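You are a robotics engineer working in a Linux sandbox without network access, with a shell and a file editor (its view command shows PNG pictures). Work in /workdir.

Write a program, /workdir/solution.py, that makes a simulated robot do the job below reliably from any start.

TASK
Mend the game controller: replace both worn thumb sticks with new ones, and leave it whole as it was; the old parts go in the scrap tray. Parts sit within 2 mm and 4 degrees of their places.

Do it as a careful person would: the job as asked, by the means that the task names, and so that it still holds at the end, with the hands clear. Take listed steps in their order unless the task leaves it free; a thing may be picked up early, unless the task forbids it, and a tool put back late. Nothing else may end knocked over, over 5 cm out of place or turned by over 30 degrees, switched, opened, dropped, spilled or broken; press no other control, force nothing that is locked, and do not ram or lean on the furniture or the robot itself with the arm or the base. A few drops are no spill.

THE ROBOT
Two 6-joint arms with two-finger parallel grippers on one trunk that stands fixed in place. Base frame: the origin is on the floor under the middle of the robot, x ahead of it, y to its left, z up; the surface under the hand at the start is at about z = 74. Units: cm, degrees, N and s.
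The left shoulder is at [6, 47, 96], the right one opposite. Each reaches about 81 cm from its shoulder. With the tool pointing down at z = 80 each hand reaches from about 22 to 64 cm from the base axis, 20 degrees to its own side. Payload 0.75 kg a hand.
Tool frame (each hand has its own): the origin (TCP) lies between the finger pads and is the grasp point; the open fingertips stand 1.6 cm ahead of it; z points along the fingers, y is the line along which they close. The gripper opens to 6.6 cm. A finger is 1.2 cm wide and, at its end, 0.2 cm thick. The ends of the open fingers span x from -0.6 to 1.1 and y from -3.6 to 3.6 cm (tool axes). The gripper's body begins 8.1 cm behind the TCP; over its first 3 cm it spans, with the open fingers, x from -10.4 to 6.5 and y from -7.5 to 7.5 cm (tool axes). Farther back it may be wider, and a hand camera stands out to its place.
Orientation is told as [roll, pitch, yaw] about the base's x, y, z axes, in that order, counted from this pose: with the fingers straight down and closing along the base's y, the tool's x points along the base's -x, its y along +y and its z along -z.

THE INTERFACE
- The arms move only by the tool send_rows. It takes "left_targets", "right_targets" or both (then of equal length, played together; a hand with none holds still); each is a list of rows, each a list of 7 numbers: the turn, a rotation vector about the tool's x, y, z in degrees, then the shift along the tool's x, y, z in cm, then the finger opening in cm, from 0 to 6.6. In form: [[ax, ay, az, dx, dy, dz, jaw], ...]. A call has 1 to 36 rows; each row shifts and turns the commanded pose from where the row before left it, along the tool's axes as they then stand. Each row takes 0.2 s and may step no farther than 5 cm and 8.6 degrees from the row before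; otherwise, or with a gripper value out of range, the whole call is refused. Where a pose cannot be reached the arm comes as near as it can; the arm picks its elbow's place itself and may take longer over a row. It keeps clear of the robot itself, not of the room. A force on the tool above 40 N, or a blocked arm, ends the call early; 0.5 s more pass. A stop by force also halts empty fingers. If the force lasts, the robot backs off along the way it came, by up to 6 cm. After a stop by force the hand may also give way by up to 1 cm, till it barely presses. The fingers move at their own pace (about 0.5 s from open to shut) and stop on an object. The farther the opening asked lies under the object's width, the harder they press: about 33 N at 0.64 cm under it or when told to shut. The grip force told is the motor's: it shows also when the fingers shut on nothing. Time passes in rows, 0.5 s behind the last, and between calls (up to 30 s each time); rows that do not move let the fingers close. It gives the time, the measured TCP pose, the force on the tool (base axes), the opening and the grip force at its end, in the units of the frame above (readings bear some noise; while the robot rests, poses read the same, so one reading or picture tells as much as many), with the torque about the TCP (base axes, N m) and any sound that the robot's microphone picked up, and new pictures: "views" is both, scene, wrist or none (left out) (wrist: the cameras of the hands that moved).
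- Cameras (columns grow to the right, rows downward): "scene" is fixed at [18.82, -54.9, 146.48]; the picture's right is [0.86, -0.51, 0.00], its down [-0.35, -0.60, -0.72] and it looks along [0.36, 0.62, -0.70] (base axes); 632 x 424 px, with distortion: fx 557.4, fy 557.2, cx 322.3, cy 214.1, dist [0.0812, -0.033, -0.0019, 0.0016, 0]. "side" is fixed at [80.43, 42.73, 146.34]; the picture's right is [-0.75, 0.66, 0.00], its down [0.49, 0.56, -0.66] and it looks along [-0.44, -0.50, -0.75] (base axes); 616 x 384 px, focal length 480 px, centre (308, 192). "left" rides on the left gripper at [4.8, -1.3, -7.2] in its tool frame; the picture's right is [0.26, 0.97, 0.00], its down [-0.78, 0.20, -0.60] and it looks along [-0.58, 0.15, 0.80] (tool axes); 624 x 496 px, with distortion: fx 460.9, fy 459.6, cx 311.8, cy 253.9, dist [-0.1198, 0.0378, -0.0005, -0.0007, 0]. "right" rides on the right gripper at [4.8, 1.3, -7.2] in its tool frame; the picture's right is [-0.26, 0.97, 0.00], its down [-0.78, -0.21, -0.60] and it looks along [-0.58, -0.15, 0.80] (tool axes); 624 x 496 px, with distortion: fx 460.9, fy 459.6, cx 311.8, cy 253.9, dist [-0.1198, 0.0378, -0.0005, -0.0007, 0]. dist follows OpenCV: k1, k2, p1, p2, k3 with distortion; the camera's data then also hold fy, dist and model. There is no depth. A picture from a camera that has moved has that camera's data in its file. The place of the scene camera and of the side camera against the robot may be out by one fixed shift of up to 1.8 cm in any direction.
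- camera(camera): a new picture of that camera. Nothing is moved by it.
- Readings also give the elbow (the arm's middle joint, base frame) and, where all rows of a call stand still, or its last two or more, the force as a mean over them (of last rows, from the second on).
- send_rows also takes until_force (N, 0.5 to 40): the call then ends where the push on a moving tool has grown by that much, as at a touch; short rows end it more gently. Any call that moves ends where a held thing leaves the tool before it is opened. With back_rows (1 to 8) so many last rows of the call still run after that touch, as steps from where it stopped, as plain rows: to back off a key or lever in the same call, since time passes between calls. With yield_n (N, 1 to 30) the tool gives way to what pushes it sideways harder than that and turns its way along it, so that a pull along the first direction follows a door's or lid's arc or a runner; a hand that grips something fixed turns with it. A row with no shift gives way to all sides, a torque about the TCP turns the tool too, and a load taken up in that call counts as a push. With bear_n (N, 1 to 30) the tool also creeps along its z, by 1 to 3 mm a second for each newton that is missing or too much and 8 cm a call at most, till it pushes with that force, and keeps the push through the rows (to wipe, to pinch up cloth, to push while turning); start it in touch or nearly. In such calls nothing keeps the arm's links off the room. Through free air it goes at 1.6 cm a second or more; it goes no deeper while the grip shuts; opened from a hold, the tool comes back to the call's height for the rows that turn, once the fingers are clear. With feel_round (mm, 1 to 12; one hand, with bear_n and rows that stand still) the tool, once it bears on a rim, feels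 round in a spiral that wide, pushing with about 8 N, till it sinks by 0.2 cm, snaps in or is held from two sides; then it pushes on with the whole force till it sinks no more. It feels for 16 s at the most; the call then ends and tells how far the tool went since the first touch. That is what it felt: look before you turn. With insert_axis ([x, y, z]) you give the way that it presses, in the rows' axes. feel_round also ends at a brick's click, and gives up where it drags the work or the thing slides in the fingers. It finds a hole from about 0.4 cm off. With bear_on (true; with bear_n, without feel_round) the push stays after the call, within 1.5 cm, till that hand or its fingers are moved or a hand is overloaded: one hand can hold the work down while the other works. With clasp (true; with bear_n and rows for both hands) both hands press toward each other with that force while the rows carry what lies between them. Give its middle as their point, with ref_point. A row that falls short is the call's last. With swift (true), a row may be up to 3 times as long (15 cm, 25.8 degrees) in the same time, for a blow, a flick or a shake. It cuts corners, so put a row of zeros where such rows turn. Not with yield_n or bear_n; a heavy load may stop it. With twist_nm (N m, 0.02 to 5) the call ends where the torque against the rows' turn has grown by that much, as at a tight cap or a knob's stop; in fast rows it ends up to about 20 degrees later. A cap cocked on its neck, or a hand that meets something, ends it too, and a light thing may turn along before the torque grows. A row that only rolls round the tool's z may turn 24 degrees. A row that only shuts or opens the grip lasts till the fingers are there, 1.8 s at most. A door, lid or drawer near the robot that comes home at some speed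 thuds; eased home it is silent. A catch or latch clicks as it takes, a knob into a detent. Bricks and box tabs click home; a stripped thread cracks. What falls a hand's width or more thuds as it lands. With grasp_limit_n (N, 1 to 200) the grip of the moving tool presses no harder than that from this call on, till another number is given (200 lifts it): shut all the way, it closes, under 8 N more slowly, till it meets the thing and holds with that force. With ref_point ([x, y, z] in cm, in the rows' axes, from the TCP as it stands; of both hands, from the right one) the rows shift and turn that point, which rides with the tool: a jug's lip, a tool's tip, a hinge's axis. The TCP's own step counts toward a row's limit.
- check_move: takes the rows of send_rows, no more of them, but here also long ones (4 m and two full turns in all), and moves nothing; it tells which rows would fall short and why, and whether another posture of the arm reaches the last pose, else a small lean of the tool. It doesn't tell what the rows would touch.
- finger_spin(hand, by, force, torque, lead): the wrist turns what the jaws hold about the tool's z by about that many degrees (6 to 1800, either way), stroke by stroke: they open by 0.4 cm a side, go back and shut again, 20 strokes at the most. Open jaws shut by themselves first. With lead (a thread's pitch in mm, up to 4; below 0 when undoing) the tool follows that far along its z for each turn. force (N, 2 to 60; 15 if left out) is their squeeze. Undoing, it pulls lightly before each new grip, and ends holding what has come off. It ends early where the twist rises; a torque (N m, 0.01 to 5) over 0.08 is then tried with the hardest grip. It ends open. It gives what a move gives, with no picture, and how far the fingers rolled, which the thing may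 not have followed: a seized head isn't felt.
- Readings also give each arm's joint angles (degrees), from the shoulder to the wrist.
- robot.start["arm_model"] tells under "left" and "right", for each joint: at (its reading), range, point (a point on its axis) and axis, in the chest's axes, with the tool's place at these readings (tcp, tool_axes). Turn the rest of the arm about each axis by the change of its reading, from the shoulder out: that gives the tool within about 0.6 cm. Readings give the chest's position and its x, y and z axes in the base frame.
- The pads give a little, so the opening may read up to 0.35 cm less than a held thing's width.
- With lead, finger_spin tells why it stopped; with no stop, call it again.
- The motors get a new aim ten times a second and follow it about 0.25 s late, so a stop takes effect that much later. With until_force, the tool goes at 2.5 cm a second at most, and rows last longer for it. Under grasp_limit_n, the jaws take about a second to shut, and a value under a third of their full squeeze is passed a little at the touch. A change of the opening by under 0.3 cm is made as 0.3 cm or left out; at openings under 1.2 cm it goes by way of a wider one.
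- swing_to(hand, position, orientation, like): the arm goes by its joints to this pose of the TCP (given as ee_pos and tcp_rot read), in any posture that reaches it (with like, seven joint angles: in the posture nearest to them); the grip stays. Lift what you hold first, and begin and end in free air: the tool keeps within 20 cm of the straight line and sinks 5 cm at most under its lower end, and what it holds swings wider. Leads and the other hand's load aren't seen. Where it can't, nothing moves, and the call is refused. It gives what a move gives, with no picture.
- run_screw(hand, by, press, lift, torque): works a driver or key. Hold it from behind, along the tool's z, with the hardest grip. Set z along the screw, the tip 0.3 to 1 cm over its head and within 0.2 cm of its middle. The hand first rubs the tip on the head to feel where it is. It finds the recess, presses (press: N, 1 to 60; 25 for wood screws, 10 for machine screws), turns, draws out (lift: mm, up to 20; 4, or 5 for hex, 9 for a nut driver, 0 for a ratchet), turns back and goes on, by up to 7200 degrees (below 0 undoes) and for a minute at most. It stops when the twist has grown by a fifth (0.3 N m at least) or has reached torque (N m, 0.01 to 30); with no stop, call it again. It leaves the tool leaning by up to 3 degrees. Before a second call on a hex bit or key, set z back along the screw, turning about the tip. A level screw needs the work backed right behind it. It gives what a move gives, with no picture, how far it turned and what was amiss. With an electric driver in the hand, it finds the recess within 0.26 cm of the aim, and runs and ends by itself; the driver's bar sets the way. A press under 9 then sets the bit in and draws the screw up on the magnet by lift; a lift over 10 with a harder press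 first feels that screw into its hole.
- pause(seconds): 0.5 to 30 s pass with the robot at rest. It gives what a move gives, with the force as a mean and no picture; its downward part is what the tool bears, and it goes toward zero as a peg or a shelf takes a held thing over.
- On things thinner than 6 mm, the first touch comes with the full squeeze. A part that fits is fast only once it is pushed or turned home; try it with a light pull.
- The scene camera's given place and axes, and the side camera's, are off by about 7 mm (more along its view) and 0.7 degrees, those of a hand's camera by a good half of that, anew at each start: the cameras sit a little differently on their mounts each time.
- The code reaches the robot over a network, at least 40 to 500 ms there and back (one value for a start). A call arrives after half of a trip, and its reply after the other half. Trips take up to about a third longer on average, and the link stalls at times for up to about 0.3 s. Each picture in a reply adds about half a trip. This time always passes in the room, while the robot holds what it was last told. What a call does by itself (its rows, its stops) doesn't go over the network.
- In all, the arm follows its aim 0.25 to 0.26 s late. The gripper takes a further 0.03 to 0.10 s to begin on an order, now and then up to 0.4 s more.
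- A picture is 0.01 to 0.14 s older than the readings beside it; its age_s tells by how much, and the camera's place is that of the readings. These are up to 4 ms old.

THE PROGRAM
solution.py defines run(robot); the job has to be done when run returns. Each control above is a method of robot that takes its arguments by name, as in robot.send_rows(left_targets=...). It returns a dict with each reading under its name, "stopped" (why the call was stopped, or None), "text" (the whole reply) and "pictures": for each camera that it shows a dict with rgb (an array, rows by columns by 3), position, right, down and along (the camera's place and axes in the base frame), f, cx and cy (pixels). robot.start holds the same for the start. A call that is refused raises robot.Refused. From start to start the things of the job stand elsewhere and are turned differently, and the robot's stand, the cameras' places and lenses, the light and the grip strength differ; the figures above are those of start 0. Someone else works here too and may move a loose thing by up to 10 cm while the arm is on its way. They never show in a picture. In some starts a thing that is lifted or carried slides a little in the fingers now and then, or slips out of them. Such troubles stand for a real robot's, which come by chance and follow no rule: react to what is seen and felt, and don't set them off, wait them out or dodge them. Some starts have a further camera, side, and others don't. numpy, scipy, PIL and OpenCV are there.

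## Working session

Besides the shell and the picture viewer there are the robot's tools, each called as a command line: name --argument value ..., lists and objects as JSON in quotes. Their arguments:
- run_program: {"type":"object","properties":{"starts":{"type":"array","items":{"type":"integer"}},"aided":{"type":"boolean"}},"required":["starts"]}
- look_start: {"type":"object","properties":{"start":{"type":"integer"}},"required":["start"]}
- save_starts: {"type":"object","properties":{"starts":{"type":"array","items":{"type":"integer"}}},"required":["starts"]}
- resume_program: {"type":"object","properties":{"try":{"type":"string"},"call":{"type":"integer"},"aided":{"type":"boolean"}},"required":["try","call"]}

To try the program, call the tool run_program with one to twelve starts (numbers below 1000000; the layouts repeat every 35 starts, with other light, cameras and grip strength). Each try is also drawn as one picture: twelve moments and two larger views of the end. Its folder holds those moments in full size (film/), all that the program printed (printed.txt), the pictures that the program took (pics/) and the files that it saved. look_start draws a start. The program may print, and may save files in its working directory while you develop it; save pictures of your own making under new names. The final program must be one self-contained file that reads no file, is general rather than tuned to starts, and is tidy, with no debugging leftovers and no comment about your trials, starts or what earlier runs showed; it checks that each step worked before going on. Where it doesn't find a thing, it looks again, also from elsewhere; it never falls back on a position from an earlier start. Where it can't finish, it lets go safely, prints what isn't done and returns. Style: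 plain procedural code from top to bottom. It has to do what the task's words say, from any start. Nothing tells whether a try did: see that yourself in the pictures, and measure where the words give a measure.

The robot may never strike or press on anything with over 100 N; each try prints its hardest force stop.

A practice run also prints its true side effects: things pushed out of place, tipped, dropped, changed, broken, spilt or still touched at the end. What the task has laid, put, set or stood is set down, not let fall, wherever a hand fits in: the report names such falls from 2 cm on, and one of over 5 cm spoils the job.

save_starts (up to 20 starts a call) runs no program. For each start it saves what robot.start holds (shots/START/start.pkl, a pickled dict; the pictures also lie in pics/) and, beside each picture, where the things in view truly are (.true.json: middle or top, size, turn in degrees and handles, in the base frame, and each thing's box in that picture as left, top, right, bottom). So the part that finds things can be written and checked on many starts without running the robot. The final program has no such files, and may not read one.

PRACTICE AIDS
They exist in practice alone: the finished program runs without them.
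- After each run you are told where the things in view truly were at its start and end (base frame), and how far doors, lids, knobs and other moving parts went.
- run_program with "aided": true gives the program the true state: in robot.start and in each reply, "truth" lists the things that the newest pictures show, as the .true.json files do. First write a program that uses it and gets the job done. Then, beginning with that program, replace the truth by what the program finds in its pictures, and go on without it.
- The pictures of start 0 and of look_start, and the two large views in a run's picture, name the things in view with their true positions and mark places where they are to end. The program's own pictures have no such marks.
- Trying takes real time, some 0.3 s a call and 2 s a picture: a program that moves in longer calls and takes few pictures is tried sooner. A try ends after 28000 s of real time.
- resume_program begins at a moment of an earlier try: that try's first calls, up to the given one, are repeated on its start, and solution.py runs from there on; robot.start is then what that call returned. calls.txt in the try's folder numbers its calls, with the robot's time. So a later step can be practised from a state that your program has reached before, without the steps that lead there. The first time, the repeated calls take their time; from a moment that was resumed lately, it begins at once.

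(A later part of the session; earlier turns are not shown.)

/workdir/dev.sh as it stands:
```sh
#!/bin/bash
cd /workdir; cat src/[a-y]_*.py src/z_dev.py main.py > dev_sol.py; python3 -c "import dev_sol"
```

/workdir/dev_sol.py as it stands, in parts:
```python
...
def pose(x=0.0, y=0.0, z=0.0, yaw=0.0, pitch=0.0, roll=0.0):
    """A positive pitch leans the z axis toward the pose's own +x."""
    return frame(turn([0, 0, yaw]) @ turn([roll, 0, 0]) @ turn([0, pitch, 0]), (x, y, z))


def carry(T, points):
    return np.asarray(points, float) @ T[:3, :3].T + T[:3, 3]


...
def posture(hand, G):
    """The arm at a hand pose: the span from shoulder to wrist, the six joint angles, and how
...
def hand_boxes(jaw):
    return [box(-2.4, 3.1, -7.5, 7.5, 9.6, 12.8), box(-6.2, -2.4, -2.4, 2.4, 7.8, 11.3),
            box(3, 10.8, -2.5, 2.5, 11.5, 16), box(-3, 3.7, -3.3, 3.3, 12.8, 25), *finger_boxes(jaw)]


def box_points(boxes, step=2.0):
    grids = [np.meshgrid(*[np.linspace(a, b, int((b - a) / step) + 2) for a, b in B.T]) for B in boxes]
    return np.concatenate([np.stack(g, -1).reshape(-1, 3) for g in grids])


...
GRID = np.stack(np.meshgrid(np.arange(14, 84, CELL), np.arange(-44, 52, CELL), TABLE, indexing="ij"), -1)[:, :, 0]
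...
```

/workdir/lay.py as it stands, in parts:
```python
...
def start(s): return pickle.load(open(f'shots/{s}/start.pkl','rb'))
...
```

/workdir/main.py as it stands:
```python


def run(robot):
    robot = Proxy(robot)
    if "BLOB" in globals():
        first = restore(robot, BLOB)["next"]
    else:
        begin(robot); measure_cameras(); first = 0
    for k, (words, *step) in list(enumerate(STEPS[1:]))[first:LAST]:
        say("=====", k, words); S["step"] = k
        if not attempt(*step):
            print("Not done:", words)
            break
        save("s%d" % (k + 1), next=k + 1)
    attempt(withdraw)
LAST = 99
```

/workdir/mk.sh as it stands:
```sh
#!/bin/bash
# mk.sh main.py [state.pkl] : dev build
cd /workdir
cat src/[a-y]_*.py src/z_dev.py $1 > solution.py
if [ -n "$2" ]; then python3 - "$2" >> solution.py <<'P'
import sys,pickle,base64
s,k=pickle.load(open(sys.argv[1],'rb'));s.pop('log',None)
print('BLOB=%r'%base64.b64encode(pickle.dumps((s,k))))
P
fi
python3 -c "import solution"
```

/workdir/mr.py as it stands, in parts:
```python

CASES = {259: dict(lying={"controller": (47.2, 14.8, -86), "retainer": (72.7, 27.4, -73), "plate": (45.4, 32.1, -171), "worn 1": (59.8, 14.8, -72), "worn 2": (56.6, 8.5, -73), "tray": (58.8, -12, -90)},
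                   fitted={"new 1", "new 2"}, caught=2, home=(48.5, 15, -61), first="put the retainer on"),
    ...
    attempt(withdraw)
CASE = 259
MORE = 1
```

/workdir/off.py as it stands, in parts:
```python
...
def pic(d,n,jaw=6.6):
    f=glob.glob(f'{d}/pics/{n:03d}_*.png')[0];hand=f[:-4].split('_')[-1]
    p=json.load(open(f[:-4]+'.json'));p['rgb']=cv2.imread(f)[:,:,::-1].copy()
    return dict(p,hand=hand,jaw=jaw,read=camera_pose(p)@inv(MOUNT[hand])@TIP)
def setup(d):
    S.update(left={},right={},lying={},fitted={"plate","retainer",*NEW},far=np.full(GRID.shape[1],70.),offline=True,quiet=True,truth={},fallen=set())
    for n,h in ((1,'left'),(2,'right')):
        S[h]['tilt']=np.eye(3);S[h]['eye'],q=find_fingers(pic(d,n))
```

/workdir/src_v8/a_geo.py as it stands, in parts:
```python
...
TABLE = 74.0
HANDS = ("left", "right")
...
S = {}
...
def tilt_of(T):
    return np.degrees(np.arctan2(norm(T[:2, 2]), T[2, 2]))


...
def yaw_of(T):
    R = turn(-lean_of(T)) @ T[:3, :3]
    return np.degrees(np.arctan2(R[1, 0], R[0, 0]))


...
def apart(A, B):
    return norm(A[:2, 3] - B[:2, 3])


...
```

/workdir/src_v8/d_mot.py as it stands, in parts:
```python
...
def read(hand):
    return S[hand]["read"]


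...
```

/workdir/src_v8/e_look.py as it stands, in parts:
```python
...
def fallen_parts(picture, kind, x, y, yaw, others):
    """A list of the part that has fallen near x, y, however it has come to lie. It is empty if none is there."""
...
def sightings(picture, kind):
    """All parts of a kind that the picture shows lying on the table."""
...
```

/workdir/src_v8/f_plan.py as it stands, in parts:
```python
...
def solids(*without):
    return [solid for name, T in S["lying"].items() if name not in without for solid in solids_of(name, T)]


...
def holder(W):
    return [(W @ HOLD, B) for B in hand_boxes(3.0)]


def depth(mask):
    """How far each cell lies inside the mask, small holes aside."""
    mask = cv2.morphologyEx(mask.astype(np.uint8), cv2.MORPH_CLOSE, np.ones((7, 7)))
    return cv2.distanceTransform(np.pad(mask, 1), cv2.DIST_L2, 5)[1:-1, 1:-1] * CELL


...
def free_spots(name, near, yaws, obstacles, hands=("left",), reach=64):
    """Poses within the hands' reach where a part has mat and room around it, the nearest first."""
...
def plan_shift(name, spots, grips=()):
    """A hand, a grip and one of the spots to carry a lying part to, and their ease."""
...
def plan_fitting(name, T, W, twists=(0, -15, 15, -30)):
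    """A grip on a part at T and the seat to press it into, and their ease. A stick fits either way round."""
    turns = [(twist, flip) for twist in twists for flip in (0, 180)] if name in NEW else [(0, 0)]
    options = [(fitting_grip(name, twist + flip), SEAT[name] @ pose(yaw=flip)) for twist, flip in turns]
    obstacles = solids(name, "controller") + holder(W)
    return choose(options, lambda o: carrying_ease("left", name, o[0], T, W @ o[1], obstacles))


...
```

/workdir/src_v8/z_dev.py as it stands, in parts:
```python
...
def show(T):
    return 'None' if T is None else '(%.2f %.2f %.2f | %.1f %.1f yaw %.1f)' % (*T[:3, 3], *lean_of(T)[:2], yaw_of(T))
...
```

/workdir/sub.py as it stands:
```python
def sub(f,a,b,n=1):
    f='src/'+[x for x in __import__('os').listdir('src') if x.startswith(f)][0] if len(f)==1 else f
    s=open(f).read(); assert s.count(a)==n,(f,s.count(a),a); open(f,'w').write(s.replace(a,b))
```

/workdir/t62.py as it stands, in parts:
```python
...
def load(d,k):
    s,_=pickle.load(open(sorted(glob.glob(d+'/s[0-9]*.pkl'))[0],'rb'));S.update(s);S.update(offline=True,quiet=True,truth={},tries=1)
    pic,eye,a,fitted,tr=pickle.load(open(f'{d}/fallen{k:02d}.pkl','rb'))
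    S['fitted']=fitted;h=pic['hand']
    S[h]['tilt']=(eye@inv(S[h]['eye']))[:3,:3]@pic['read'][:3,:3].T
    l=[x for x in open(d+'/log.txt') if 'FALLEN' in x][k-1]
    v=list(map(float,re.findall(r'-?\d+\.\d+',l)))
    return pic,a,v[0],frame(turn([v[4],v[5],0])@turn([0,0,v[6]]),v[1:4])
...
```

```bash
cd /workdir && grep -n "GRIP\b\|^SOLID\|^SEAT\|^HOLD\|^GATE" -A3 src/c_parts.py | head -70; python3 - <<'E'
import pickle,glob,json,numpy as np
s=pickle.load(open('shots/0/start.pkl','rb'))
for j in s['arm_model']['left']['joints'] if 'joints' in s['arm_model']['left'] else s['arm_model']['left'].items(): print(j)
d=[]
for k in range(35):
    seen={}
    for f in glob.glob(f'shots/{k}/pics/*.true.json'):
        t=json.load(open(f))
        t=t if isinstance(t,list) else t.get('things',t)
        for o in t:
            seen[o['name']]=o
    for n,o in seen.items():
        if 'new' in n:
            p=np.array(o.get('middle',o.get('top')))[:2]
            d.append((k,n,p.round(1),round(min(np.linalg.norm(p-(6,47)),np.linalg.norm(p-(6,-47))),1)))
print(sorted([x[3] for x in d]))
print([x for x in d if x[3]>60])
E
```

```text
7:SEAT = {"controller": pose(), "plate": pose(z=1.4), "retainer": pose(0, -0.3, 1.33),
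8-        "worn 1": pose(2.3, -0.3, 1.42), "worn 2": pose(-2.3, -0.3, 1.42),
9-        "new 1": pose(2.3, -0.3, 1.42), "new 2": pose(-2.3, -0.3, 1.42)}
10-WORN, NEW = ("worn 1", "worn 2"), ("new 1", "new 2")
--
99:SOLID = {"plate": [box(-7, 7, -2.7, 2.7, 0, 1.1)], "retainer": [box(-4.2, 4.2, -1.9, 1.9, 0, 0.8)], "new": STICK, "worn": STICK,
100-         "controller": [box(-7, 7, -2.7, 3.1, 0, 1.8), box(-7.4, -3.6, -7.9, -2.7, 0, 2.2), box(3.6, 7.4, -7.9, -2.7, 0, 2.2)],
101-         "tray": [box(-6.5, 6.5, -6.5, 6.5, -1, 0), box(-6.5, -6.1, -6.5, 6.5, 0, 2.8), box(6.1, 6.5, -6.5, 6.5, 0, 2.8),
102-                  box(-6.5, 6.5, -6.5, -6.1, 0, 2.8), box(-6.5, 6.5, 6.1, 6.5, 0, 2.8)]}
--
106:GRIP = {"controller": (0.6, 6.6, 5.37), "plate": (0.5, 6.6, 5.32), "retainer": (0.35, 5.0, 3.61),
107-        "new": (0.95, 4.4, 1.69), "worn": (0.95, 4.4, 1.69), "plate bridge": (0.65, 4.2, 2.28), "retainer bridge": (0.4, 4.2, 2.45)}
108:HOLD = pose(5.7, -5, 1.0, 105, -40, 10)
109-
110-# How far a part rises from its seat before it meets the sticks' caps, and its room round them.
111:GATE = {"plate": (0.97, 0.11), "retainer": (1.33, 0.06)}
112-
113-# How a part stands out from the mat: colour weights, the height of that colour, its least and
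114-# greatest extent, and the turns that its outline leaves open.
('at', [40.05, 6.5, 0.0, 95.73, 0.08, 79.12, 39.84])
('range', [[-175.0, 175.0], [-104.0, 70.0], [0.0, 0.0], [2.0, 178.0], [-175.0, 175.0], [-105.0, 126.0], [-175.0, 175.0]])
('point', [[6.0, 47.0, -4.8], [6.0, 47.0, 0.0], [6.0, 47.0, 0.0], [13.13, 41.01, 29.13], [28.09, 28.43, 24.9], [35.57, 22.14, 22.78], [35.38, 22.29, 12.31]])
('axis', [[0.0, 0.0, -1.0], [0.6434, 0.7655, 0.0], [0.0, 0.0, 0.0], [0.6434, 0.7655, 0.0], [-0.7482, 0.6288, 0.2117], [0.6432, 0.7657, -0.0014], [0.0189, -0.014, 0.9997]])
('slides', [False, False, False, False, False, False, False])
('tcp', [35.2, 22.42, 2.81])
('tool_axes', [[-0.9998, 0.0025, 0.0181], [0.0027, 0.9999, 0.014], [-0.0181, 0.014, -0.9997]])Traceback (most recent call last):
  File "<stdin>", line 14, in <module>
IndexError: too many indices for array: array is 0-dimensional, but 1 were indexed
```

View /workdir/runs/071_start266/film.png

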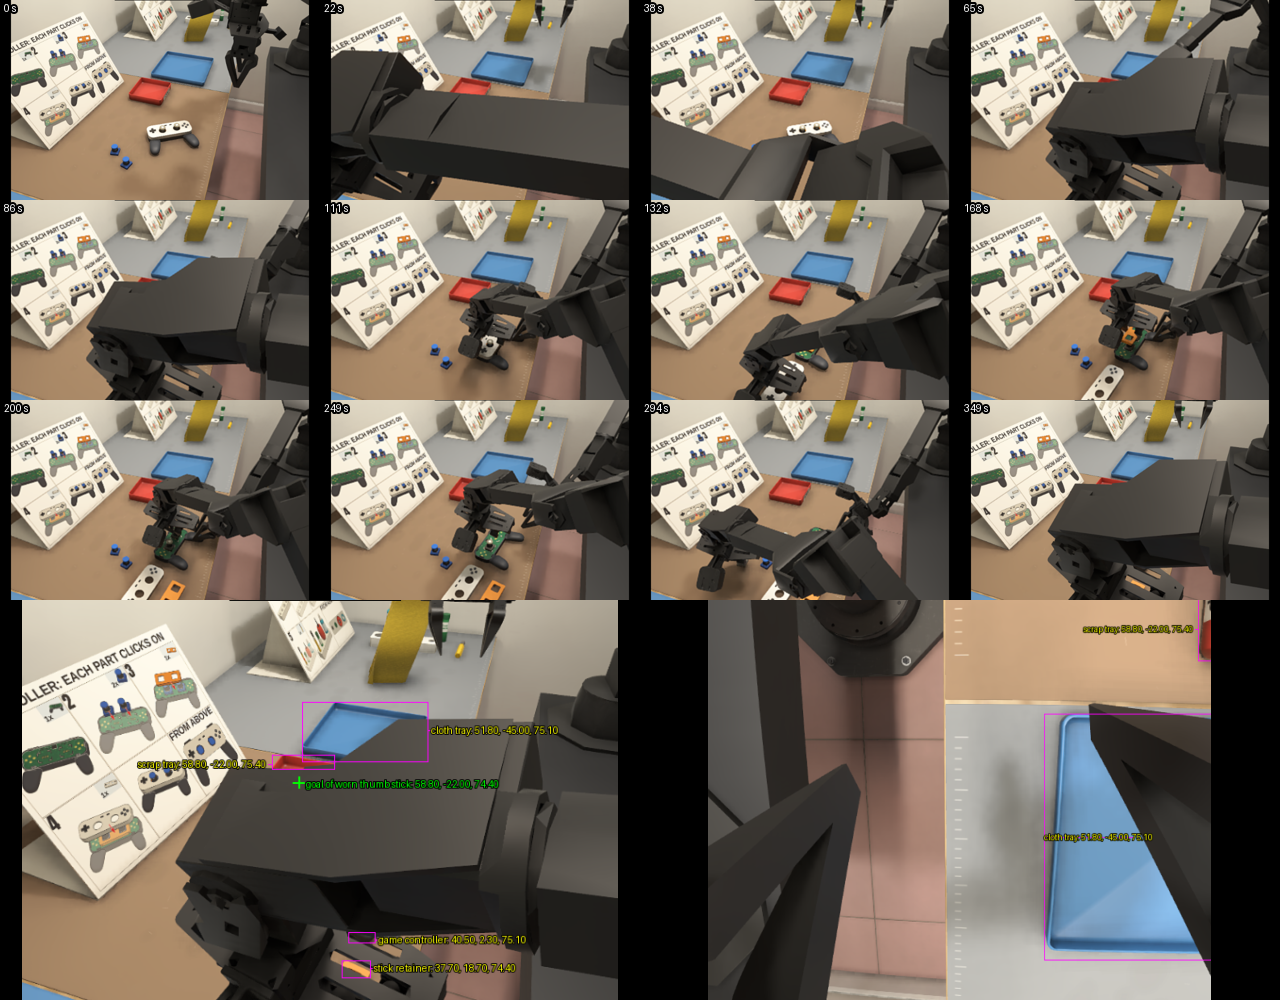

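```bash
cd /workdir && python3 - <<'E'
import pickle,glob,json,numpy as np
f=glob.glob('shots/0/pics/*.true.json')[0]
print(open(f).read()[:900])
E
sed -n 1,125p src/c_parts.py
```

```text
{"time_s": 0.0, "things": [{"name": "game controller", "centre": [40.0, 9.0, 75.1], "size": [14.9, 11.0, 2.1], "yaw": -131.0, "tilt": 0, "foot_top_z": [74.0, 76.1], "box": [318, 200, 385, 271]}, {"name": "new thumb stick", "centre": [52.6, 27.0, 75.3], "size": [2.6, 2.4, 2.5], "yaw": -88.0, "tilt": 0, "foot_top_z": [74.0, 76.5], "box": [364, 342, 387, 366]}, {"name": "new thumb stick", "centre": [59.1, 6.4, 75.3], "size": [2.6, 2.4, 2.5], "yaw": -71.0, "tilt": 0, "foot_top_z": [74.0, 76.5], "box": [247, 278, 267, 299]}, {"name": "stick retainer", "centre": [41.6, 7.6, 75.7], "size": [8.3, 3.7, 0.8], "yaw": -131.0, "tilt": 0, "foot_top_z": [75.3, 76.1]}, {"name": "controller faceplate", "centre": [41.8, 7.4, 76.1], "size": [14.0, 5.4, 1.3], "yaw": -131.0, "tilt": 0, "foot_top_z": [75.4, 76.7], "box": [321, 199, 355, 266]}, {"name": "worn thumb stick", "centre": [43.1, 9.4, 76.6], "size": 


# ---------------------------------------------------------------- the parts
# Each part's origin is the middle of its underside. The controller's is under the middle of
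# its faceplate, with x toward the four buttons and y away from the handles.

SEAT = {"controller": pose(), "plate": pose(z=1.4), "retainer": pose(0, -0.3, 1.33),
        "worn 1": pose(2.3, -0.3, 1.42), "worn 2": pose(-2.3, -0.3, 1.42),
        "new 1": pose(2.3, -0.3, 1.42), "new 2": pose(-2.3, -0.3, 1.42)}
WORN, NEW = ("worn 1", "worn 2"), ("new 1", "new 2")
STICKS = WORN + NEW
DIAMOND = ((0.8, 0), (-0.8, 0), (0, 0.8), (0, -0.8))


def plate_edges(z):
    cross = np.r_[outline(-5.295, 0.2, z + 0.1, 2, 0.69, 0.1, BRIGHTER), outline(-5.295, 0.2, z + 0.1, 0.69, 2, 0.1, BRIGHTER)]
    return np.concatenate([
        outline(0, 0, z, 14, 5.42, 1.625, (0, 0, -1)),
        cross[abs(cross[:, :2] - (-5.295, 0.2)).max(1) > 0.45],
        *(circle(x, -0.295, z, 1.135, BRIGHTER) for x in (-2.3, 2.3)),
        *(circle(5.28 + x, 0.19 + y, z + 0.12, 0.39, BRIGHTER) for x, y in DIAMOND),
        *(outline(x, 1.673, z + 0.05, 0.78, 0.327, 0.16, BRIGHTER) for x in (-0.8, 0.8))])


def board_edges():
    return np.concatenate([
        outline(0, 0, 1.373, 13.46, 4.89, 1.35, (0.6, -1, 0.4)),
        outline(0, 1.688, 1.374, 0.99, 0.99, 0.02, (-0.6, 1, -0.4)),
        *(circle(end + x, 0.197 + y, 1.3, 0.315, (-1, 0, 0), step=0.15) for end in (-5.29, 5.29) for x, y in DIAMOND)])


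def retainer_edges():
    return np.concatenate([
        outline(0, 0, 0.8, 8.37, 3.735, 0.245, (-1, 0, 0.4)),
        *(outline(x, 0, 0.8, 1.99, 1.99, 0.3, (1, 0, -0.3)) for x in (-2.3, 2.3))])


def stick_edges(base, cap):
    wall = (0, 0, -1)
    return np.concatenate([
        outline(0, 0, 0.5, 2.61, 2.41, 0.22, base, -1, 0.1), outline(0, 0, 0.5, 2.61, 2.41, 0.22, wall, 1, 0.1),
        outline(0, 0, 0, 2.61, 2.41, 0.22, base, 1, 0.1),
        circle(0, 0, 2.39, 0.92, cap, -1, 0.1), circle(0, 0, 2.07, 0.92, wall, 1, 0.1)])


# A stick's dome, stem and cap, from rings of these heights and radii.
ROUNDS = [np.concatenate([circle(0, 0, *ring, BRIGHTER, step=0.1)[:, :3] for ring in rings])
          for rings in (((0.97, 0.88), (1.27, 0.74), (1.5, 0.35)), ((1.5, 0.33), (2.04, 0.33)), ((2.04, 0.9), (2.42, 0.9)))]


def wireframe(eye, length=2.5, width=2.5):
    """The edges of a tilted stick as seen from the eye: the outlines of the faces of its base and collar, its dome, stem and cap."""
    view = eye - (0, 0, 1)
    across = turn(lean_to(view))[:, :2]

    def flat(points):
        return np.float32((points - eye) @ across / ((eye - points) @ view)[:, None] * (view @ view))
    pieces = []
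    for B in (box(-length / 2, length / 2, -width / 2, width / 2, -0.07, 0.55), box(-0.73, 0.73, -0.73, 0.73, 0.55, 0.95)):
        corners = box_points([B], 3)
        pieces += [(corners[corners[:, k] == side], B[:, 2].mean(), CHANGING)
                   for k in range(3) for side, outward in zip(B[:, k], (-1, 1)) if (eye[k] - side) * outward > 0]
    pieces += zip(ROUNDS, (1.1, 1.8, 2.2), (BRIGHTER, BRIGHTER, CHANGING))
    hulls = [points[cv2.convexHull(flat(points), returnPoints=False)[:, 0]] for points, *_ in pieces]
    rows = np.empty((0, 10))
    for hull, (_, z, colour) in zip(hulls, pieces):
        loop = np.r_[hull, hull[:1]]
        s = np.r_[0, np.cumsum(norm(np.diff(flat(loop), axis=0), axis=1))]
        points, ahead = (np.array([np.interp(np.arange(0.07, s[-1] - 0.01, 0.15) + ds, s, c) for c in loop.T]).T for ds in (0, 0.01))
        covers = [flat(other) for other, (_, height, shade) in zip(hulls, pieces)
                  if abs(height - eye[2]) < abs(z - eye[2]) or height != z and shade is colour is BRIGHTER]
        fresh = norm(flat(points)[:, None] - flat(rows[:, :3]), axis=2).min(1, initial=1) > 0.12
        rows = np.vstack([rows, *([*p, *(q - p) / norm(q - p), *colour, 0] for p, q, uv in zip(points[fresh], ahead[fresh], flat(points[fresh]))
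                                  if all(cv2.pointPolygonTest(cover, uv, True) < -0.04 for cover in covers))])
    return rows


def cap_edges(top, wall=-BRIGHTER):
    return np.concatenate([np.r_[circle(x, -0.3, 3.79, 0.92, top, -1, 0.1), circle(x, -0.3, 3.47, 0.92, wall, 1, 0.1)]
                           for x in (-2.3, 2.3)])


def tray_edges():
    return np.r_[outline(0, 0, 2.8, 13, 13, 1, (-1, 1, 0), -1), outline(0, 0, 0, 13, 13, 1, (-1, 1, 0), 1)]


def kind_of(name):
    return name.split()[0]


# The colour weights round a stick's base and round its cap.
STICK_COLOURS = {"new": ((0.5, 0.5, -1), (0.5, 0.5, -1)), "worn": ((1, 0, -1), (1, -2, 0)), "worn on board": ((-1, 1, 0), (-1, 0, 0))}
EDGES = {"controller": plate_edges(2.5), "board": board_edges(), "plate": plate_edges(1.1), "retainer": retainer_edges(),
         "tray": tray_edges(), "caps on plate": cap_edges((-1.5, 0, 1.5)), "caps on retainer": cap_edges((1, 0, -1)),
         "new caps": cap_edges((1, 0, -1), (1, 0, -1)), **{kind: stick_edges(*colours) for kind, colours in STICK_COLOURS.items()}}
LARGE = ("controller", "plate", "board", "tray")
KNOB = [box(-0.9, 0.9, -0.6, 0.6, 2.1, 2.39), box(-0.6, 0.6, -0.9, 0.9, 2.1, 2.39), box(-0.7, 0.7, -0.7, 0.7, 0.55, 1.3)]
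STICK = [box(-1.3, 1.3, -1.2, 1.2, 0, 0.5), *KNOB]
SOLID = {"plate": [box(-7, 7, -2.7, 2.7, 0, 1.1)], "retainer": [box(-4.2, 4.2, -1.9, 1.9, 0, 0.8)], "new": STICK, "worn": STICK,
         "controller": [box(-7, 7, -2.7, 3.1, 0, 1.8), box(-7.4, -3.6, -7.9, -2.7, 0, 2.2), box(3.6, 7.4, -7.9, -2.7, 0, 2.2)],
         "tray": [box(-6.5, 6.5, -6.5, 6.5, -1, 0), box(-6.5, -6.1, -6.5, 6.5, 0, 2.8), box(6.1, 6.5, -6.5, 6.5, 0, 2.8),
                  box(-6.5, 6.5, -6.5, -6.1, 0, 2.8), box(-6.5, 6.5, 6.1, 6.5, 0, 2.8)]}

# The fingertips' height on a part, the opening to come with, and the opening once it is gripped.
# The bridge is the web between the two openings of the plate or the retainer.
GRIP = {"controller": (0.6, 6.6, 5.37), "plate": (0.5, 6.6, 5.32), "retainer": (0.35, 5.0, 3.61),
        "new": (0.95, 4.4, 1.69), "worn": (0.95, 4.4, 1.69), "plate bridge": (0.65, 4.2, 2.28), "retainer bridge": (0.4, 4.2, 2.45)}
HOLD = pose(5.7, -5, 1.0, 105, -40, 10)

# How far a part rises from its seat before it meets the sticks' caps, and its room round them.
GATE = {"plate": (0.97, 0.11), "retainer": (1.33, 0.06)}

# How a part stands out from the mat: colour weights, the height of that colour, its least and
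# greatest extent, and the turns that its outline leaves open.
PATCH = {"controller": ((0, 0, 1), 2.5, (4.5, 12), (7, 16), (0, 180)), "plate": ((0, 0, 1), 1.1, (4.5, 12), (7, 16), (0, 180)),
         "retainer": ((0.5, 0, -0.5), 0.8, (3, 7), (5, 10), (0,)), "tray": ((0.5, -0.5, 0), 2, (11, 11), (16, 16), (0,)),
         "new": ((0, -0.7, 0.7), 1, (1.6, 1.6), (3.8, 5), (0, 90)), "worn": ((-0.6, 0, 0), 0.5, (1.8, 2), (3.8, 5), (0, 90))}
```

```bash
cd /workdir && ./dev.sh && cmp solution.py final_v4.py && python3 - <<'E'
import pickle,glob,json,numpy as np
from dev_sol import *
P=[]
for k in range(35):
    seen=set()
    for f in glob.glob(f'shots/{k}/pics/*.true.json'):
        for o in json.load(open(f))['things']:
            if 'new' in o['name']: seen.add(tuple(o['centre'][:2]))
    P+=list(seen)
P=np.array(P)
dist=lambda p:np.minimum(norm(p-(6,47),axis=-1),norm(p-(6,-47),axis=-1))
print(len(P),np.sort(dist(P)).round(0))
rng=np.random.default_rng(0)
r=rng.uniform(5,10,(400,len(P)));a=rng.uniform(0,2*np.pi,r.shape)
D=dist(P+np.stack([r*np.cos(a),r*np.sin(a)],-1))
for lim in (69,70,71,72,73,74,75,76): print(lim,(D>lim).mean().round(4))
# reach per lean
for z in (1.1,1.3,2.1):
  for lean in (35,38,40,42,45,48,52):
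    out=[]
    for lim in (-9.5,-10.25,-11):
        for d in np.arange(78,60,-0.1):
            G=pose(6+d,47,74+z,180,lean)
            sp,an,_=posture('left',G)
            if an[1]<=lim and sp<60.1: out.append(round(d,1));break
    low=[carry(pose(0,0,z,0,s*lean),box_points(hand_boxes(4.4)[:4]))[:,2].min().round(1) for s in (1,-1)]
    print(z,lean,out,low,an.round(0))
E
```

```text
70 [26. 32. 35. 35. 38. 39. 40. 41. 43. 43. 43. 43. 44. 45. 45. 45. 46. 47. 48. 49. 49. 50. 50. 50. 51. 51. 51. 51. 51. 52. 52. 52. 52. 52. 52. 52. 53. 53. 53. 54. 54. 54. 54. 54. 54. 55. 55. 55. 55.
 55. 56. 57. 58. 58. 58. 58. 59. 59. 59. 59. 61. 61. 64. 64. 64. 64. 65. 66. 67. 67.]
69 0.0298
70 0.0214
71 0.0151
72 0.01
73 0.0058
74 0.003
75 0.0012
76 0.0004
1.1 35 [np.float64(71.6), np.float64(71.4), np.float64(71.2)] [np.float64(4.3), np.float64(3.9)] [   0.  -11.   29.   -0.   37. -180.]
1.1 38 [np.float64(72.2), np.float64(72.0), np.float64(71.8)] [np.float64(3.5), np.float64(3.4)] [   0.  -11.   31.   -0.   32. -180.]
1.1 40 [np.float64(72.7), np.float64(72.4), np.float64(72.2)] [np.float64(3.0), np.float64(3.1)] [   0.  -11.   32.   -0.   29. -180.]
1.1 42 [np.float64(73.0), np.float64(72.8), np.float64(72.6)] [np.float64(2.4), np.float64(2.7)] [   0.  -11.   33.   -0.   26. -180.]
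1.1 45 [np.float64(73.5), np.float64(73.3), np.float64(73.1)] [np.float64(1.6), np.float64(2.2)] [   0.  -11.   34.   -0.   22. -180.]
1.1 48 [np.float64(74.0), np.float64(73.7), np.float64(73.5)] [np.float64(0.8), np.float64(1.7)] [   0.  -11.   36.   -0.   17. -180.]
1.1 52 [np.float64(74.4), np.float64(74.1), np.float64(73.9)] [np.float64(-0.3), np.float64(1.0)] [   0.  -11.   38.   -0.   11. -180.]
1.3 35 [np.float64(71.6), np.float64(71.4), np.float64(71.2)] [np.float64(4.5), np.float64(4.1)] [   0.  -11.   29.   -0.   37. -180.]
1.3 38 [np.float64(72.3), np.float64(72.1), np.float64(71.9)] [np.float64(3.7), np.float64(3.6)] [   0.  -11.   30.   -0.   33. -180.]
1.3 40 [np.float64(72.7), np.float64(72.5), np.float64(72.3)] [np.float64(3.2), np.float64(3.3)] [   0.  -11.   31.   -0.   30. -180.]
1.3 42 [np.float64(73.1), np.float64(72.9), np.float64(72.7)] [np.float64(2.6), np.float64(2.9)] [   0.  -11.   32.   -0.   27. -180.]
1.3 45 [np.float64(73.6), np.float64(73.4), np.float64(73.2)] [np.float64(1.8), np.float64(2.4)] [   0.  -11.   34.   -0.   22. -180.]
1.3 48 [np.float64(74.1), np.float64(73.8), np.float64(73.6)] [np.float64(1.0), np.float64(1.9)] [   0.  -11.   35.   -0.   18. -180.]
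1.3 52 [np.float64(74.5), np.float64(74.2), np.float64(74.0)] [np.float64(-0.1), np.float64(1.2)] [   0.  -11.   38.   -0.   11. -180.]
2.1 35 [np.float64(71.8), np.float64(71.7), np.float64(71.5)] [np.float64(5.3), np.float64(4.9)] [   0.  -11.   27.   -0.   39. -180.]
2.1 38 [np.float64(72.5), np.float64(72.4), np.float64(72.2)] [np.float64(4.5), np.float64(4.4)] [   0.  -11.   29.   -0.   35. -180.]
2.1 40 [np.float64(73.0), np.float64(72.8), np.float64(72.6)] [np.float64(4.0), np.float64(4.1)] [   0.  -11.   30.   -0.   31. -180.]
2.1 42 [np.float64(73.4), np.float64(73.2), np.float64(73.0)] [np.float64(3.4), np.float64(3.7)] [   0.  -11.   31.   -0.   29. -180.]
2.1 45 [np.float64(73.9), np.float64(73.7), np.float64(73.5)] [np.float64(2.6), np.float64(3.2)] [   0.  -11.   32.   -0.   24. -180.]
2.1 48 [np.float64(74.4), np.float64(74.2), np.float64(73.9)] [np.float64(1.8), np.float64(2.7)] [   0.  -11.   34.   -0.   19. -180.]
2.1 52 [np.float64(74.8), np.float64(74.6), np.float64(74.3)] [np.float64(0.7), np.float64(2.0)] [   0.  -11.   37.   -0.   13. -180.]
```

```bash
cd /workdir && cp -r src src_v8_backup 2>/dev/null; python3 - <<'E'
from sub import sub
sub('f','for pitch in (15, 35, -20, -35) for yaw in range(0, 360, 15)]','for pitch in (15, 35, -20, -35, 44) for yaw in range(0, 360, 15)]')
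sub('f','end = (41 - max(tilt_of(A @ grip), tilt_of(B @ grip))) / 3','end = (45 - max(tilt_of(A @ grip), tilt_of(B @ grip))) / 1.5')
E
cat off.py; tail -5 runs/071_start266/calls.txt; cat runs/071_start266/pics/254_left.json; cat src/z_dev.py | head -80
```

```text
# offline helpers: rebuild a program picture from a run's pics folder
import json,cv2,glob,numpy as np
import dev_sol as P
from dev_sol import *
MOUNT={h:frame(np.c_[r,d,a],p) for h,(p,r,d,a) in dict(left=([4.8,-1.3,-7.2],[0.26,0.97,0],[-0.78,0.2,-0.6],[-0.58,0.15,0.8]),right=([4.8,1.3,-7.2],[-0.26,0.97,0],[-0.78,-0.21,-0.6],[-0.58,-0.15,0.8])).items()}
for h in MOUNT:
    u,_,v=np.linalg.svd(MOUNT[h][:3,:3]);MOUNT[h][:3,:3]=u@v
def pic(d,n,jaw=6.6):
    f=glob.glob(f'{d}/pics/{n:03d}_*.png')[0];hand=f[:-4].split('_')[-1]
    p=json.load(open(f[:-4]+'.json'));p['rgb']=cv2.imread(f)[:,:,::-1].copy()
    return dict(p,hand=hand,jaw=jaw,read=camera_pose(p)@inv(MOUNT[hand])@TIP)
def setup(d):
    S.update(left={},right={},lying={},fitted={"plate","retainer",*NEW},far=np.full(GRID.shape[1],70.),offline=True,quiet=True,truth={},fallen=set())
    for n,h in ((1,'left'),(2,'right')):
        S[h]['tilt']=np.eye(3);S[h]['eye'],q=find_fingers(pic(d,n))
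222 333.9 s send_rows
223 335.1 s send_rows
224 337.4 s send_rows
225 342.6 s send_rows
226 349.1 s send_rows
{"position": [46.97, 17.31, 111.71], "right": [-0.9966, -0.0462, -0.0682], "down": [-0.0376, 0.9917, -0.1228], "along": [0.0733, -0.1199, -0.99], "f": 460.9, "cx": 311.8, "cy": 253.9, "fy": 459.6, "dist": [-0.1198, 0.0378, -0.0005, -0.0007, 0], "model": "radial", "age_s": 0.021}

import pickle
np.set_printoptions(suppress=True, precision=2, linewidth=200)
LOG = open("log.txt", "a")
N = [0, 0]
def say(*a):
    print(*a, file=LOG, flush=True)
def show(T):
    return 'None' if T is None else '(%.2f %.2f %.2f | %.1f %.1f yaw %.1f)' % (*T[:3, 3], *lean_of(T)[:2], yaw_of(T))
def trace(hand, r):
    extra = [l[:140] for l in r['text'].split('\n') if not l.startswith(('left_', 'right_', 'chest', 'time_s', 'left joints', 'right joints'))]
    g = gap(read(hand), S[hand]['aim'])
    say('  t=%.1f' % r['time_s'], hand[0], show(where(hand)), 'F', r[hand + '_contact_force'], 'jaw', r[hand + '_gripper_width'], 'lag', g[3:], *extra)
    S.setdefault('log', []).append(dict(h=hand, aim=S[hand]['aim'], r={k: v for k, v in r.items() if k != 'pictures'}))
def report(hand, G, heard):
    say('      miss', gap(G, where(hand))[3:], 'sag', S[hand]['sag'])
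def keep(pic, *a):
    if S.get('offline'): return
    N[1] += 1
    pickle.dump(({k: v for k, v in pic.items() if k != 'log' and isinstance(k, str)}, eye_of(pic), a, set(S['fitted']), S['truth'].get('truth')), open('fallen%02d.pkl' % N[1], 'wb'))
def shown(pic, kind, E, T, solids, own, fits, reach):
    if (reach == 7 or not reach and norm(T[:3, 3]) > 25) and not S.get('verbose'): return
    N[0] += 1; W = eye_of(pic) @ T
    say('  see#%d' % N[0], pic['hand'][0], kind, *['%d/%d' % f[1:] for f in fits], show(W), 'hand in it', show(inv(W) @ where(pic['hand'], pic['read'])))
    if S.get('quiet'): return
    im = pic['rgb'][:, :, ::-1].copy(); E = E[showing(pic, T, E, [*solids, *((T, B) for B in own)])]
    if len(E):
        q, n, ok = nearest_edges(pic, T, E, 3); uv = project(pic, carry(T, E[:, :3])); ok &= norm(q - uv, axis=1) < 1.2
        for (u, v), g in zip(uv, ok): cv2.circle(im, (int(u * 8), int(v * 8)), 8, (0, 255, 0) if g else (0, 0, 255), -1, cv2.LINE_AA, 3)
    cv2.imwrite('see%03d_%s.jpg' % (N[0], kind), im)
def truth(*names, r=None):
    for t in (r or S.get('truth', {})).get('truth', []):
        if any(n in t['name'] for n in names): say('   TRUTH', t['name'], t.get('centre'), t['yaw'], t.get('tilt'), t.get('foot_top_z'))
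def true_poses(name, r=None):
    return [pose(*t['centre'][:2], t['foot_top_z'][0], t['yaw']) for t in (r or S['robot'].start)['truth'] if name in t['name'] and 'centre' in t]
def save(name, **k):
    say('SAVED', name, 't', S['reply']['time_s'])
    S['reply'] = {a: b for a, b in S['reply'].items() if a != 'pictures'}
    pickle.dump(({a: b for a, b in S.items() if a not in ('robot', 'truth')}, k), open(name + '.pkl', 'wb'))
def restore(robot, blob):
    import base64
    s, k = pickle.loads(base64.b64decode(blob)); S.update(s); S.update(robot=robot); return k
def count(robot): pass
def dump(pictures):
    for n, T in S['lying'].items(): say('LYING', n, show(T))
    pickle.dump([{k: v for k, v in p.items() if k != 'log' and isinstance(k, str)} for p in pictures], open('survey.pkl', 'wb'))
class Proxy:
    def __init__(s, robot): s.r = robot; s.open = None; s.start = robot.start; s.Refused = robot.Refused
    def __getattr__(s, k): return getattr(s.r, k)
    def send_rows(s, **k):
        if s.open:
            rows = k.get('left_targets') or k.get('right_targets')
            for row in rows[-3:]: row[6] = s.open
            s.open = None
        return s.r.send_rows(**k)
_send, _carry_over = send, carry_over
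def send(hand, aims, **o):
    """emulated drop: the jaws are opened for the last rows of a shortened move"""
    k = S.get('drop_in')
    if k is not None and S[hand]['load']:
        S['drop_in'] = k - len(aims) + 1
        if S['drop_in'] < 0:
            S['drop_in'] = None; S['robot'].open = min(6.6, opening(hand) + 1.6)
            say('EMULATED DROP', S[hand]['load'], 'row', k, 'of', len(aims))
            _send(hand, (aims + aims[-1:] * 3)[:k + 3]); _send(hand, [raised(S[hand]['aim'], 3)] * 2); S[hand]['lost'] = True
            return ' stopped'
    return _send(hand, aims, **o)
def carry_over(hand, target):
    name = S[hand]['load']; key = (S.get('step'), name)
    fresh = key not in S.setdefault('dropped', []); S['dropped'].append(key)
    if fresh and DROPS(*key):
        S['drop_in'] = int(RNG.uniform(2, 5 + max(apart(load_of(hand), target) / 2, twisted(load_of(hand), target) / 6)))
    _carry_over(hand, target); S['drop_in'] = None
DROPS = lambda step, name: False
RNG = np.random.default_rng()
```

View /workdir/runs/071_start266/pics/254_left.png

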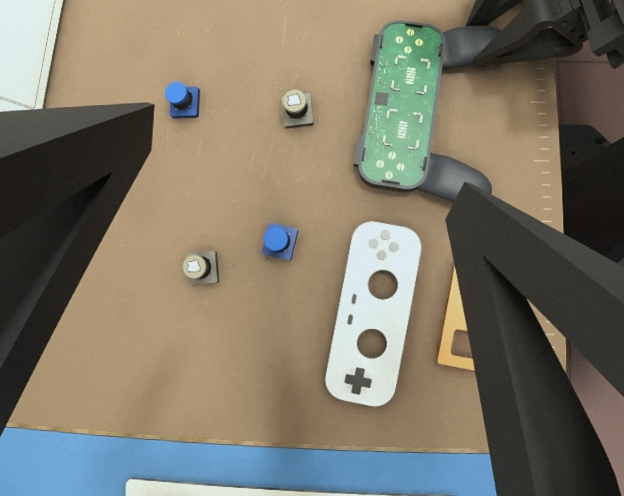

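```bash
cd /workdir && ./dev.sh && cat > t70.py <<'E'
from off import *
import time
d='runs/071_start266'
setup(d)
p=pic(d,254)
L={}
for kind in ('plate','new','worn','retainer'):
    for T in sightings(p,kind): print(kind,show(T))
for k,(kind,x,y,yaw) in enumerate([('board',42.8,2.3,-98)]):
    print(kind,[show(T) for T in fallen_parts(p,kind,x,y,yaw,[])])
at=lambda x,y,a:pose(x,y,TABLE,a)
S['fitted']=set()
S['lying']={'controller':at(42.8,2.5,-95),'plate':at(44.5,17.5,-95),'retainer':at(37.7,18.7,-95),'new 1':at(61.1,1.0,-88),'new 2':at(52.6,12.3,-95),'worn 1':at(51.6,1.6,-85),'worn 2':at(59.2,14.6,-85),'tray':at(58.8,-22,-90)}
S['mat']=depth((GRID[...,0]>28)&(GRID[...,0]<72)&(abs(GRID[...,1]+1)<29));S['holding']=True
W=S['lying']['controller'];name='new 1';kept=holder(W)
for xy in ((61.1,1),(62.5,1),(63.5,1),(59,1),(57,1)):
    S['lying'][name]=at(*xy,-88)
    yaws=yaw_of(W)+np.array([0,180,-30,150,90,-90])
    def spots():
        free=free_spots(name,S['lying'][name],yaws[:4],solids(name)+kept)
        return (T for T in free if plan_fitting(name,T,W,[0])[1]>=0.3)
    t=time.time();plan,v=plan_shift(name,spots())
    print(xy,v,plan and (plan[0],show(plan[1]),show(plan[2])),time.time()-t)
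    if v<-1:
        t=time.time();middle=free_spots(name,pose(40,0,TABLE),yaws,solids(name),HANDS)
        plan,v=plan_shift(name,(T for T in middle if apart(T,S['lying'][name])>3))
        print('   via middle',v,plan and (plan[0],show(plan[1]),show(plan[2])),time.time()-t)
E
python3 t70.py
```

```text
plate (44.45 17.60 74.74 | -2.6 1.8 yaw -98.3)
new (61.33 0.20 74.40 | -0.4 0.3 yaw 93.1)
new (52.12 12.26 74.72 | -0.3 0.4 yaw 79.4)
worn (58.61 14.63 73.97 | -0.7 -0.1 yaw 98.2)
worn (51.28 1.14 74.89 | -0.2 0.5 yaw 98.5)
board ['(42.77 1.08 75.99 | -1.1 0.6 yaw -97.2)']
(61.1, 1) 0.5 ('left', '(0.00 0.00 1.10 | 22.0 -38.1 yaw -150.0)', '(53.00 17.50 74.00 | -0.0 0.0 yaw -95.0)') 0.9384787082672119
(62.5, 1) 0.5 ('left', '(0.00 0.00 1.10 | 31.1 -31.1 yaw -135.0)', '(54.50 19.00 74.00 | -0.0 0.0 yaw -125.0)') 0.8569066524505615
(63.5, 1) -2.6631305368947458 None 0.1272573471069336
   via middle -2.6631305368947458 None 0.13440179824829102
(59, 1) 0.13095437452653447 ('left', '(0.00 0.00 1.10 | 17.5 -30.3 yaw -150.0)', '(53.00 17.50 74.00 | -0.0 0.0 yaw -95.0)') 3.614983558654785
(57, 1) -0.991141710233576 ('left', '(0.00 0.00 1.10 | 30.3 -17.5 yaw -120.0)', '(51.50 7.00 74.00 | -0.0 0.0 yaw -95.0)') 8.01930284500122
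```

```bash
cd /workdir && python3 - <<'E'
s=open('mr.py').read()
s=s.replace('CASES = {259:','''CASES = {266: dict(lying={"controller": (40.5, 2.3, -97), "retainer": (37.7, 18.7, -97), "plate": (44.4, 18.3, -98), "worn 1": (58.6, 15.3, -82), "worn 2": (51.2, 1.9, -82), "new 1": (61.1, 1.0, 93), "new 2": (52.1, 13, 79), "tray": (58.8, -22, -90)},
                   fitted=set(), caught=0, home=(40.5, 2.3, -97), first="put the new 1 on"),
         259:''').replace('CASE = 259','CASE = 266')
open('mr.py','w').write(s)
E
./mk.sh mr.py
```

```text
(no output)
```

resume_program --try "071_start266" --call 226 --aided true

```text
start 266: the program ran to its end; ended at 472 s after 47 calls; force stops 0; side effects: none; picture: runs/072_start266/film.png
truly, at the start (base frame, cm): game controller middle [43.7, -0.6, 75.1], turned -147.0 degrees; new thumb stick middle [52.6, 13.1, 75.3], turned -103.0 degrees; new thumb stick middle [57.7, 9.8, 75.3], turned 101.0 degrees; controller faceplate middle [45.0, -2.6, 76.1], turned -147.0 degrees; worn thumb stick middle [46.8, -1.1, 76.6], turned -147.0 degrees; worn thumb stick middle [42.9, -3.6, 76.6], turned -147.0 degrees; scrap top [58.8, -22.0, 74.4], turned -90.0 degrees; scrap tray middle [58.8, -22.0, 75.4], turned -90.0 degrees
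truly, at the end (base frame, cm): game controller middle [40.5, 2.3, 75.1], turned -99.0 degrees; new thumb stick middle [53.1, 13.1, 75.3], turned -102.0 degrees; new thumb stick middle [61.1, 1.0, 75.3], turned 90.0 degrees; controller faceplate middle [45.1, 18.7, 74.6], turned -100.0 degrees; worn thumb stick middle [58.9, 15.3, 75.3], turned -84.0 degrees; worn thumb stick middle [51.3, 2.2, 75.3], turned -84.0 degrees; scrap top [58.8, -22.0, 74.4], turned -90.0 degrees; phone frame middle [42.6, 41.0, 75.4], turned -90.0 degrees; flat battery middle [51.8, 41.0, 75.4], turned -90.0 degrees; cloth tray middle [51.8, -45.0, 75.1], turned -90.0 degrees; large parts rest middle [51.8, 41.0, 74.9], turned -90.0 degrees; phone back shell middle [61.0, 41.0, 75.5], turned -90.0 degrees; scrap tray middle [58.8, -22.0, 75.4], turned -90.0 degrees
Trouble: the left hand does not get to its part.
Trouble: there is no way to move the new 1.
Trouble: there is no way to move the new 1.
Trouble: there is no way to move the new 1.
Trouble: there is no way to move the new 1.
Trouble: there is no way to move the new 1.
Trouble: there is no way to move the new 1.
Trouble: there is no way to move the new 1.
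Trouble: there is no way to move the new 1.
Trouble: there is no way to move the new 1.
Not done: put the new 1 on
```

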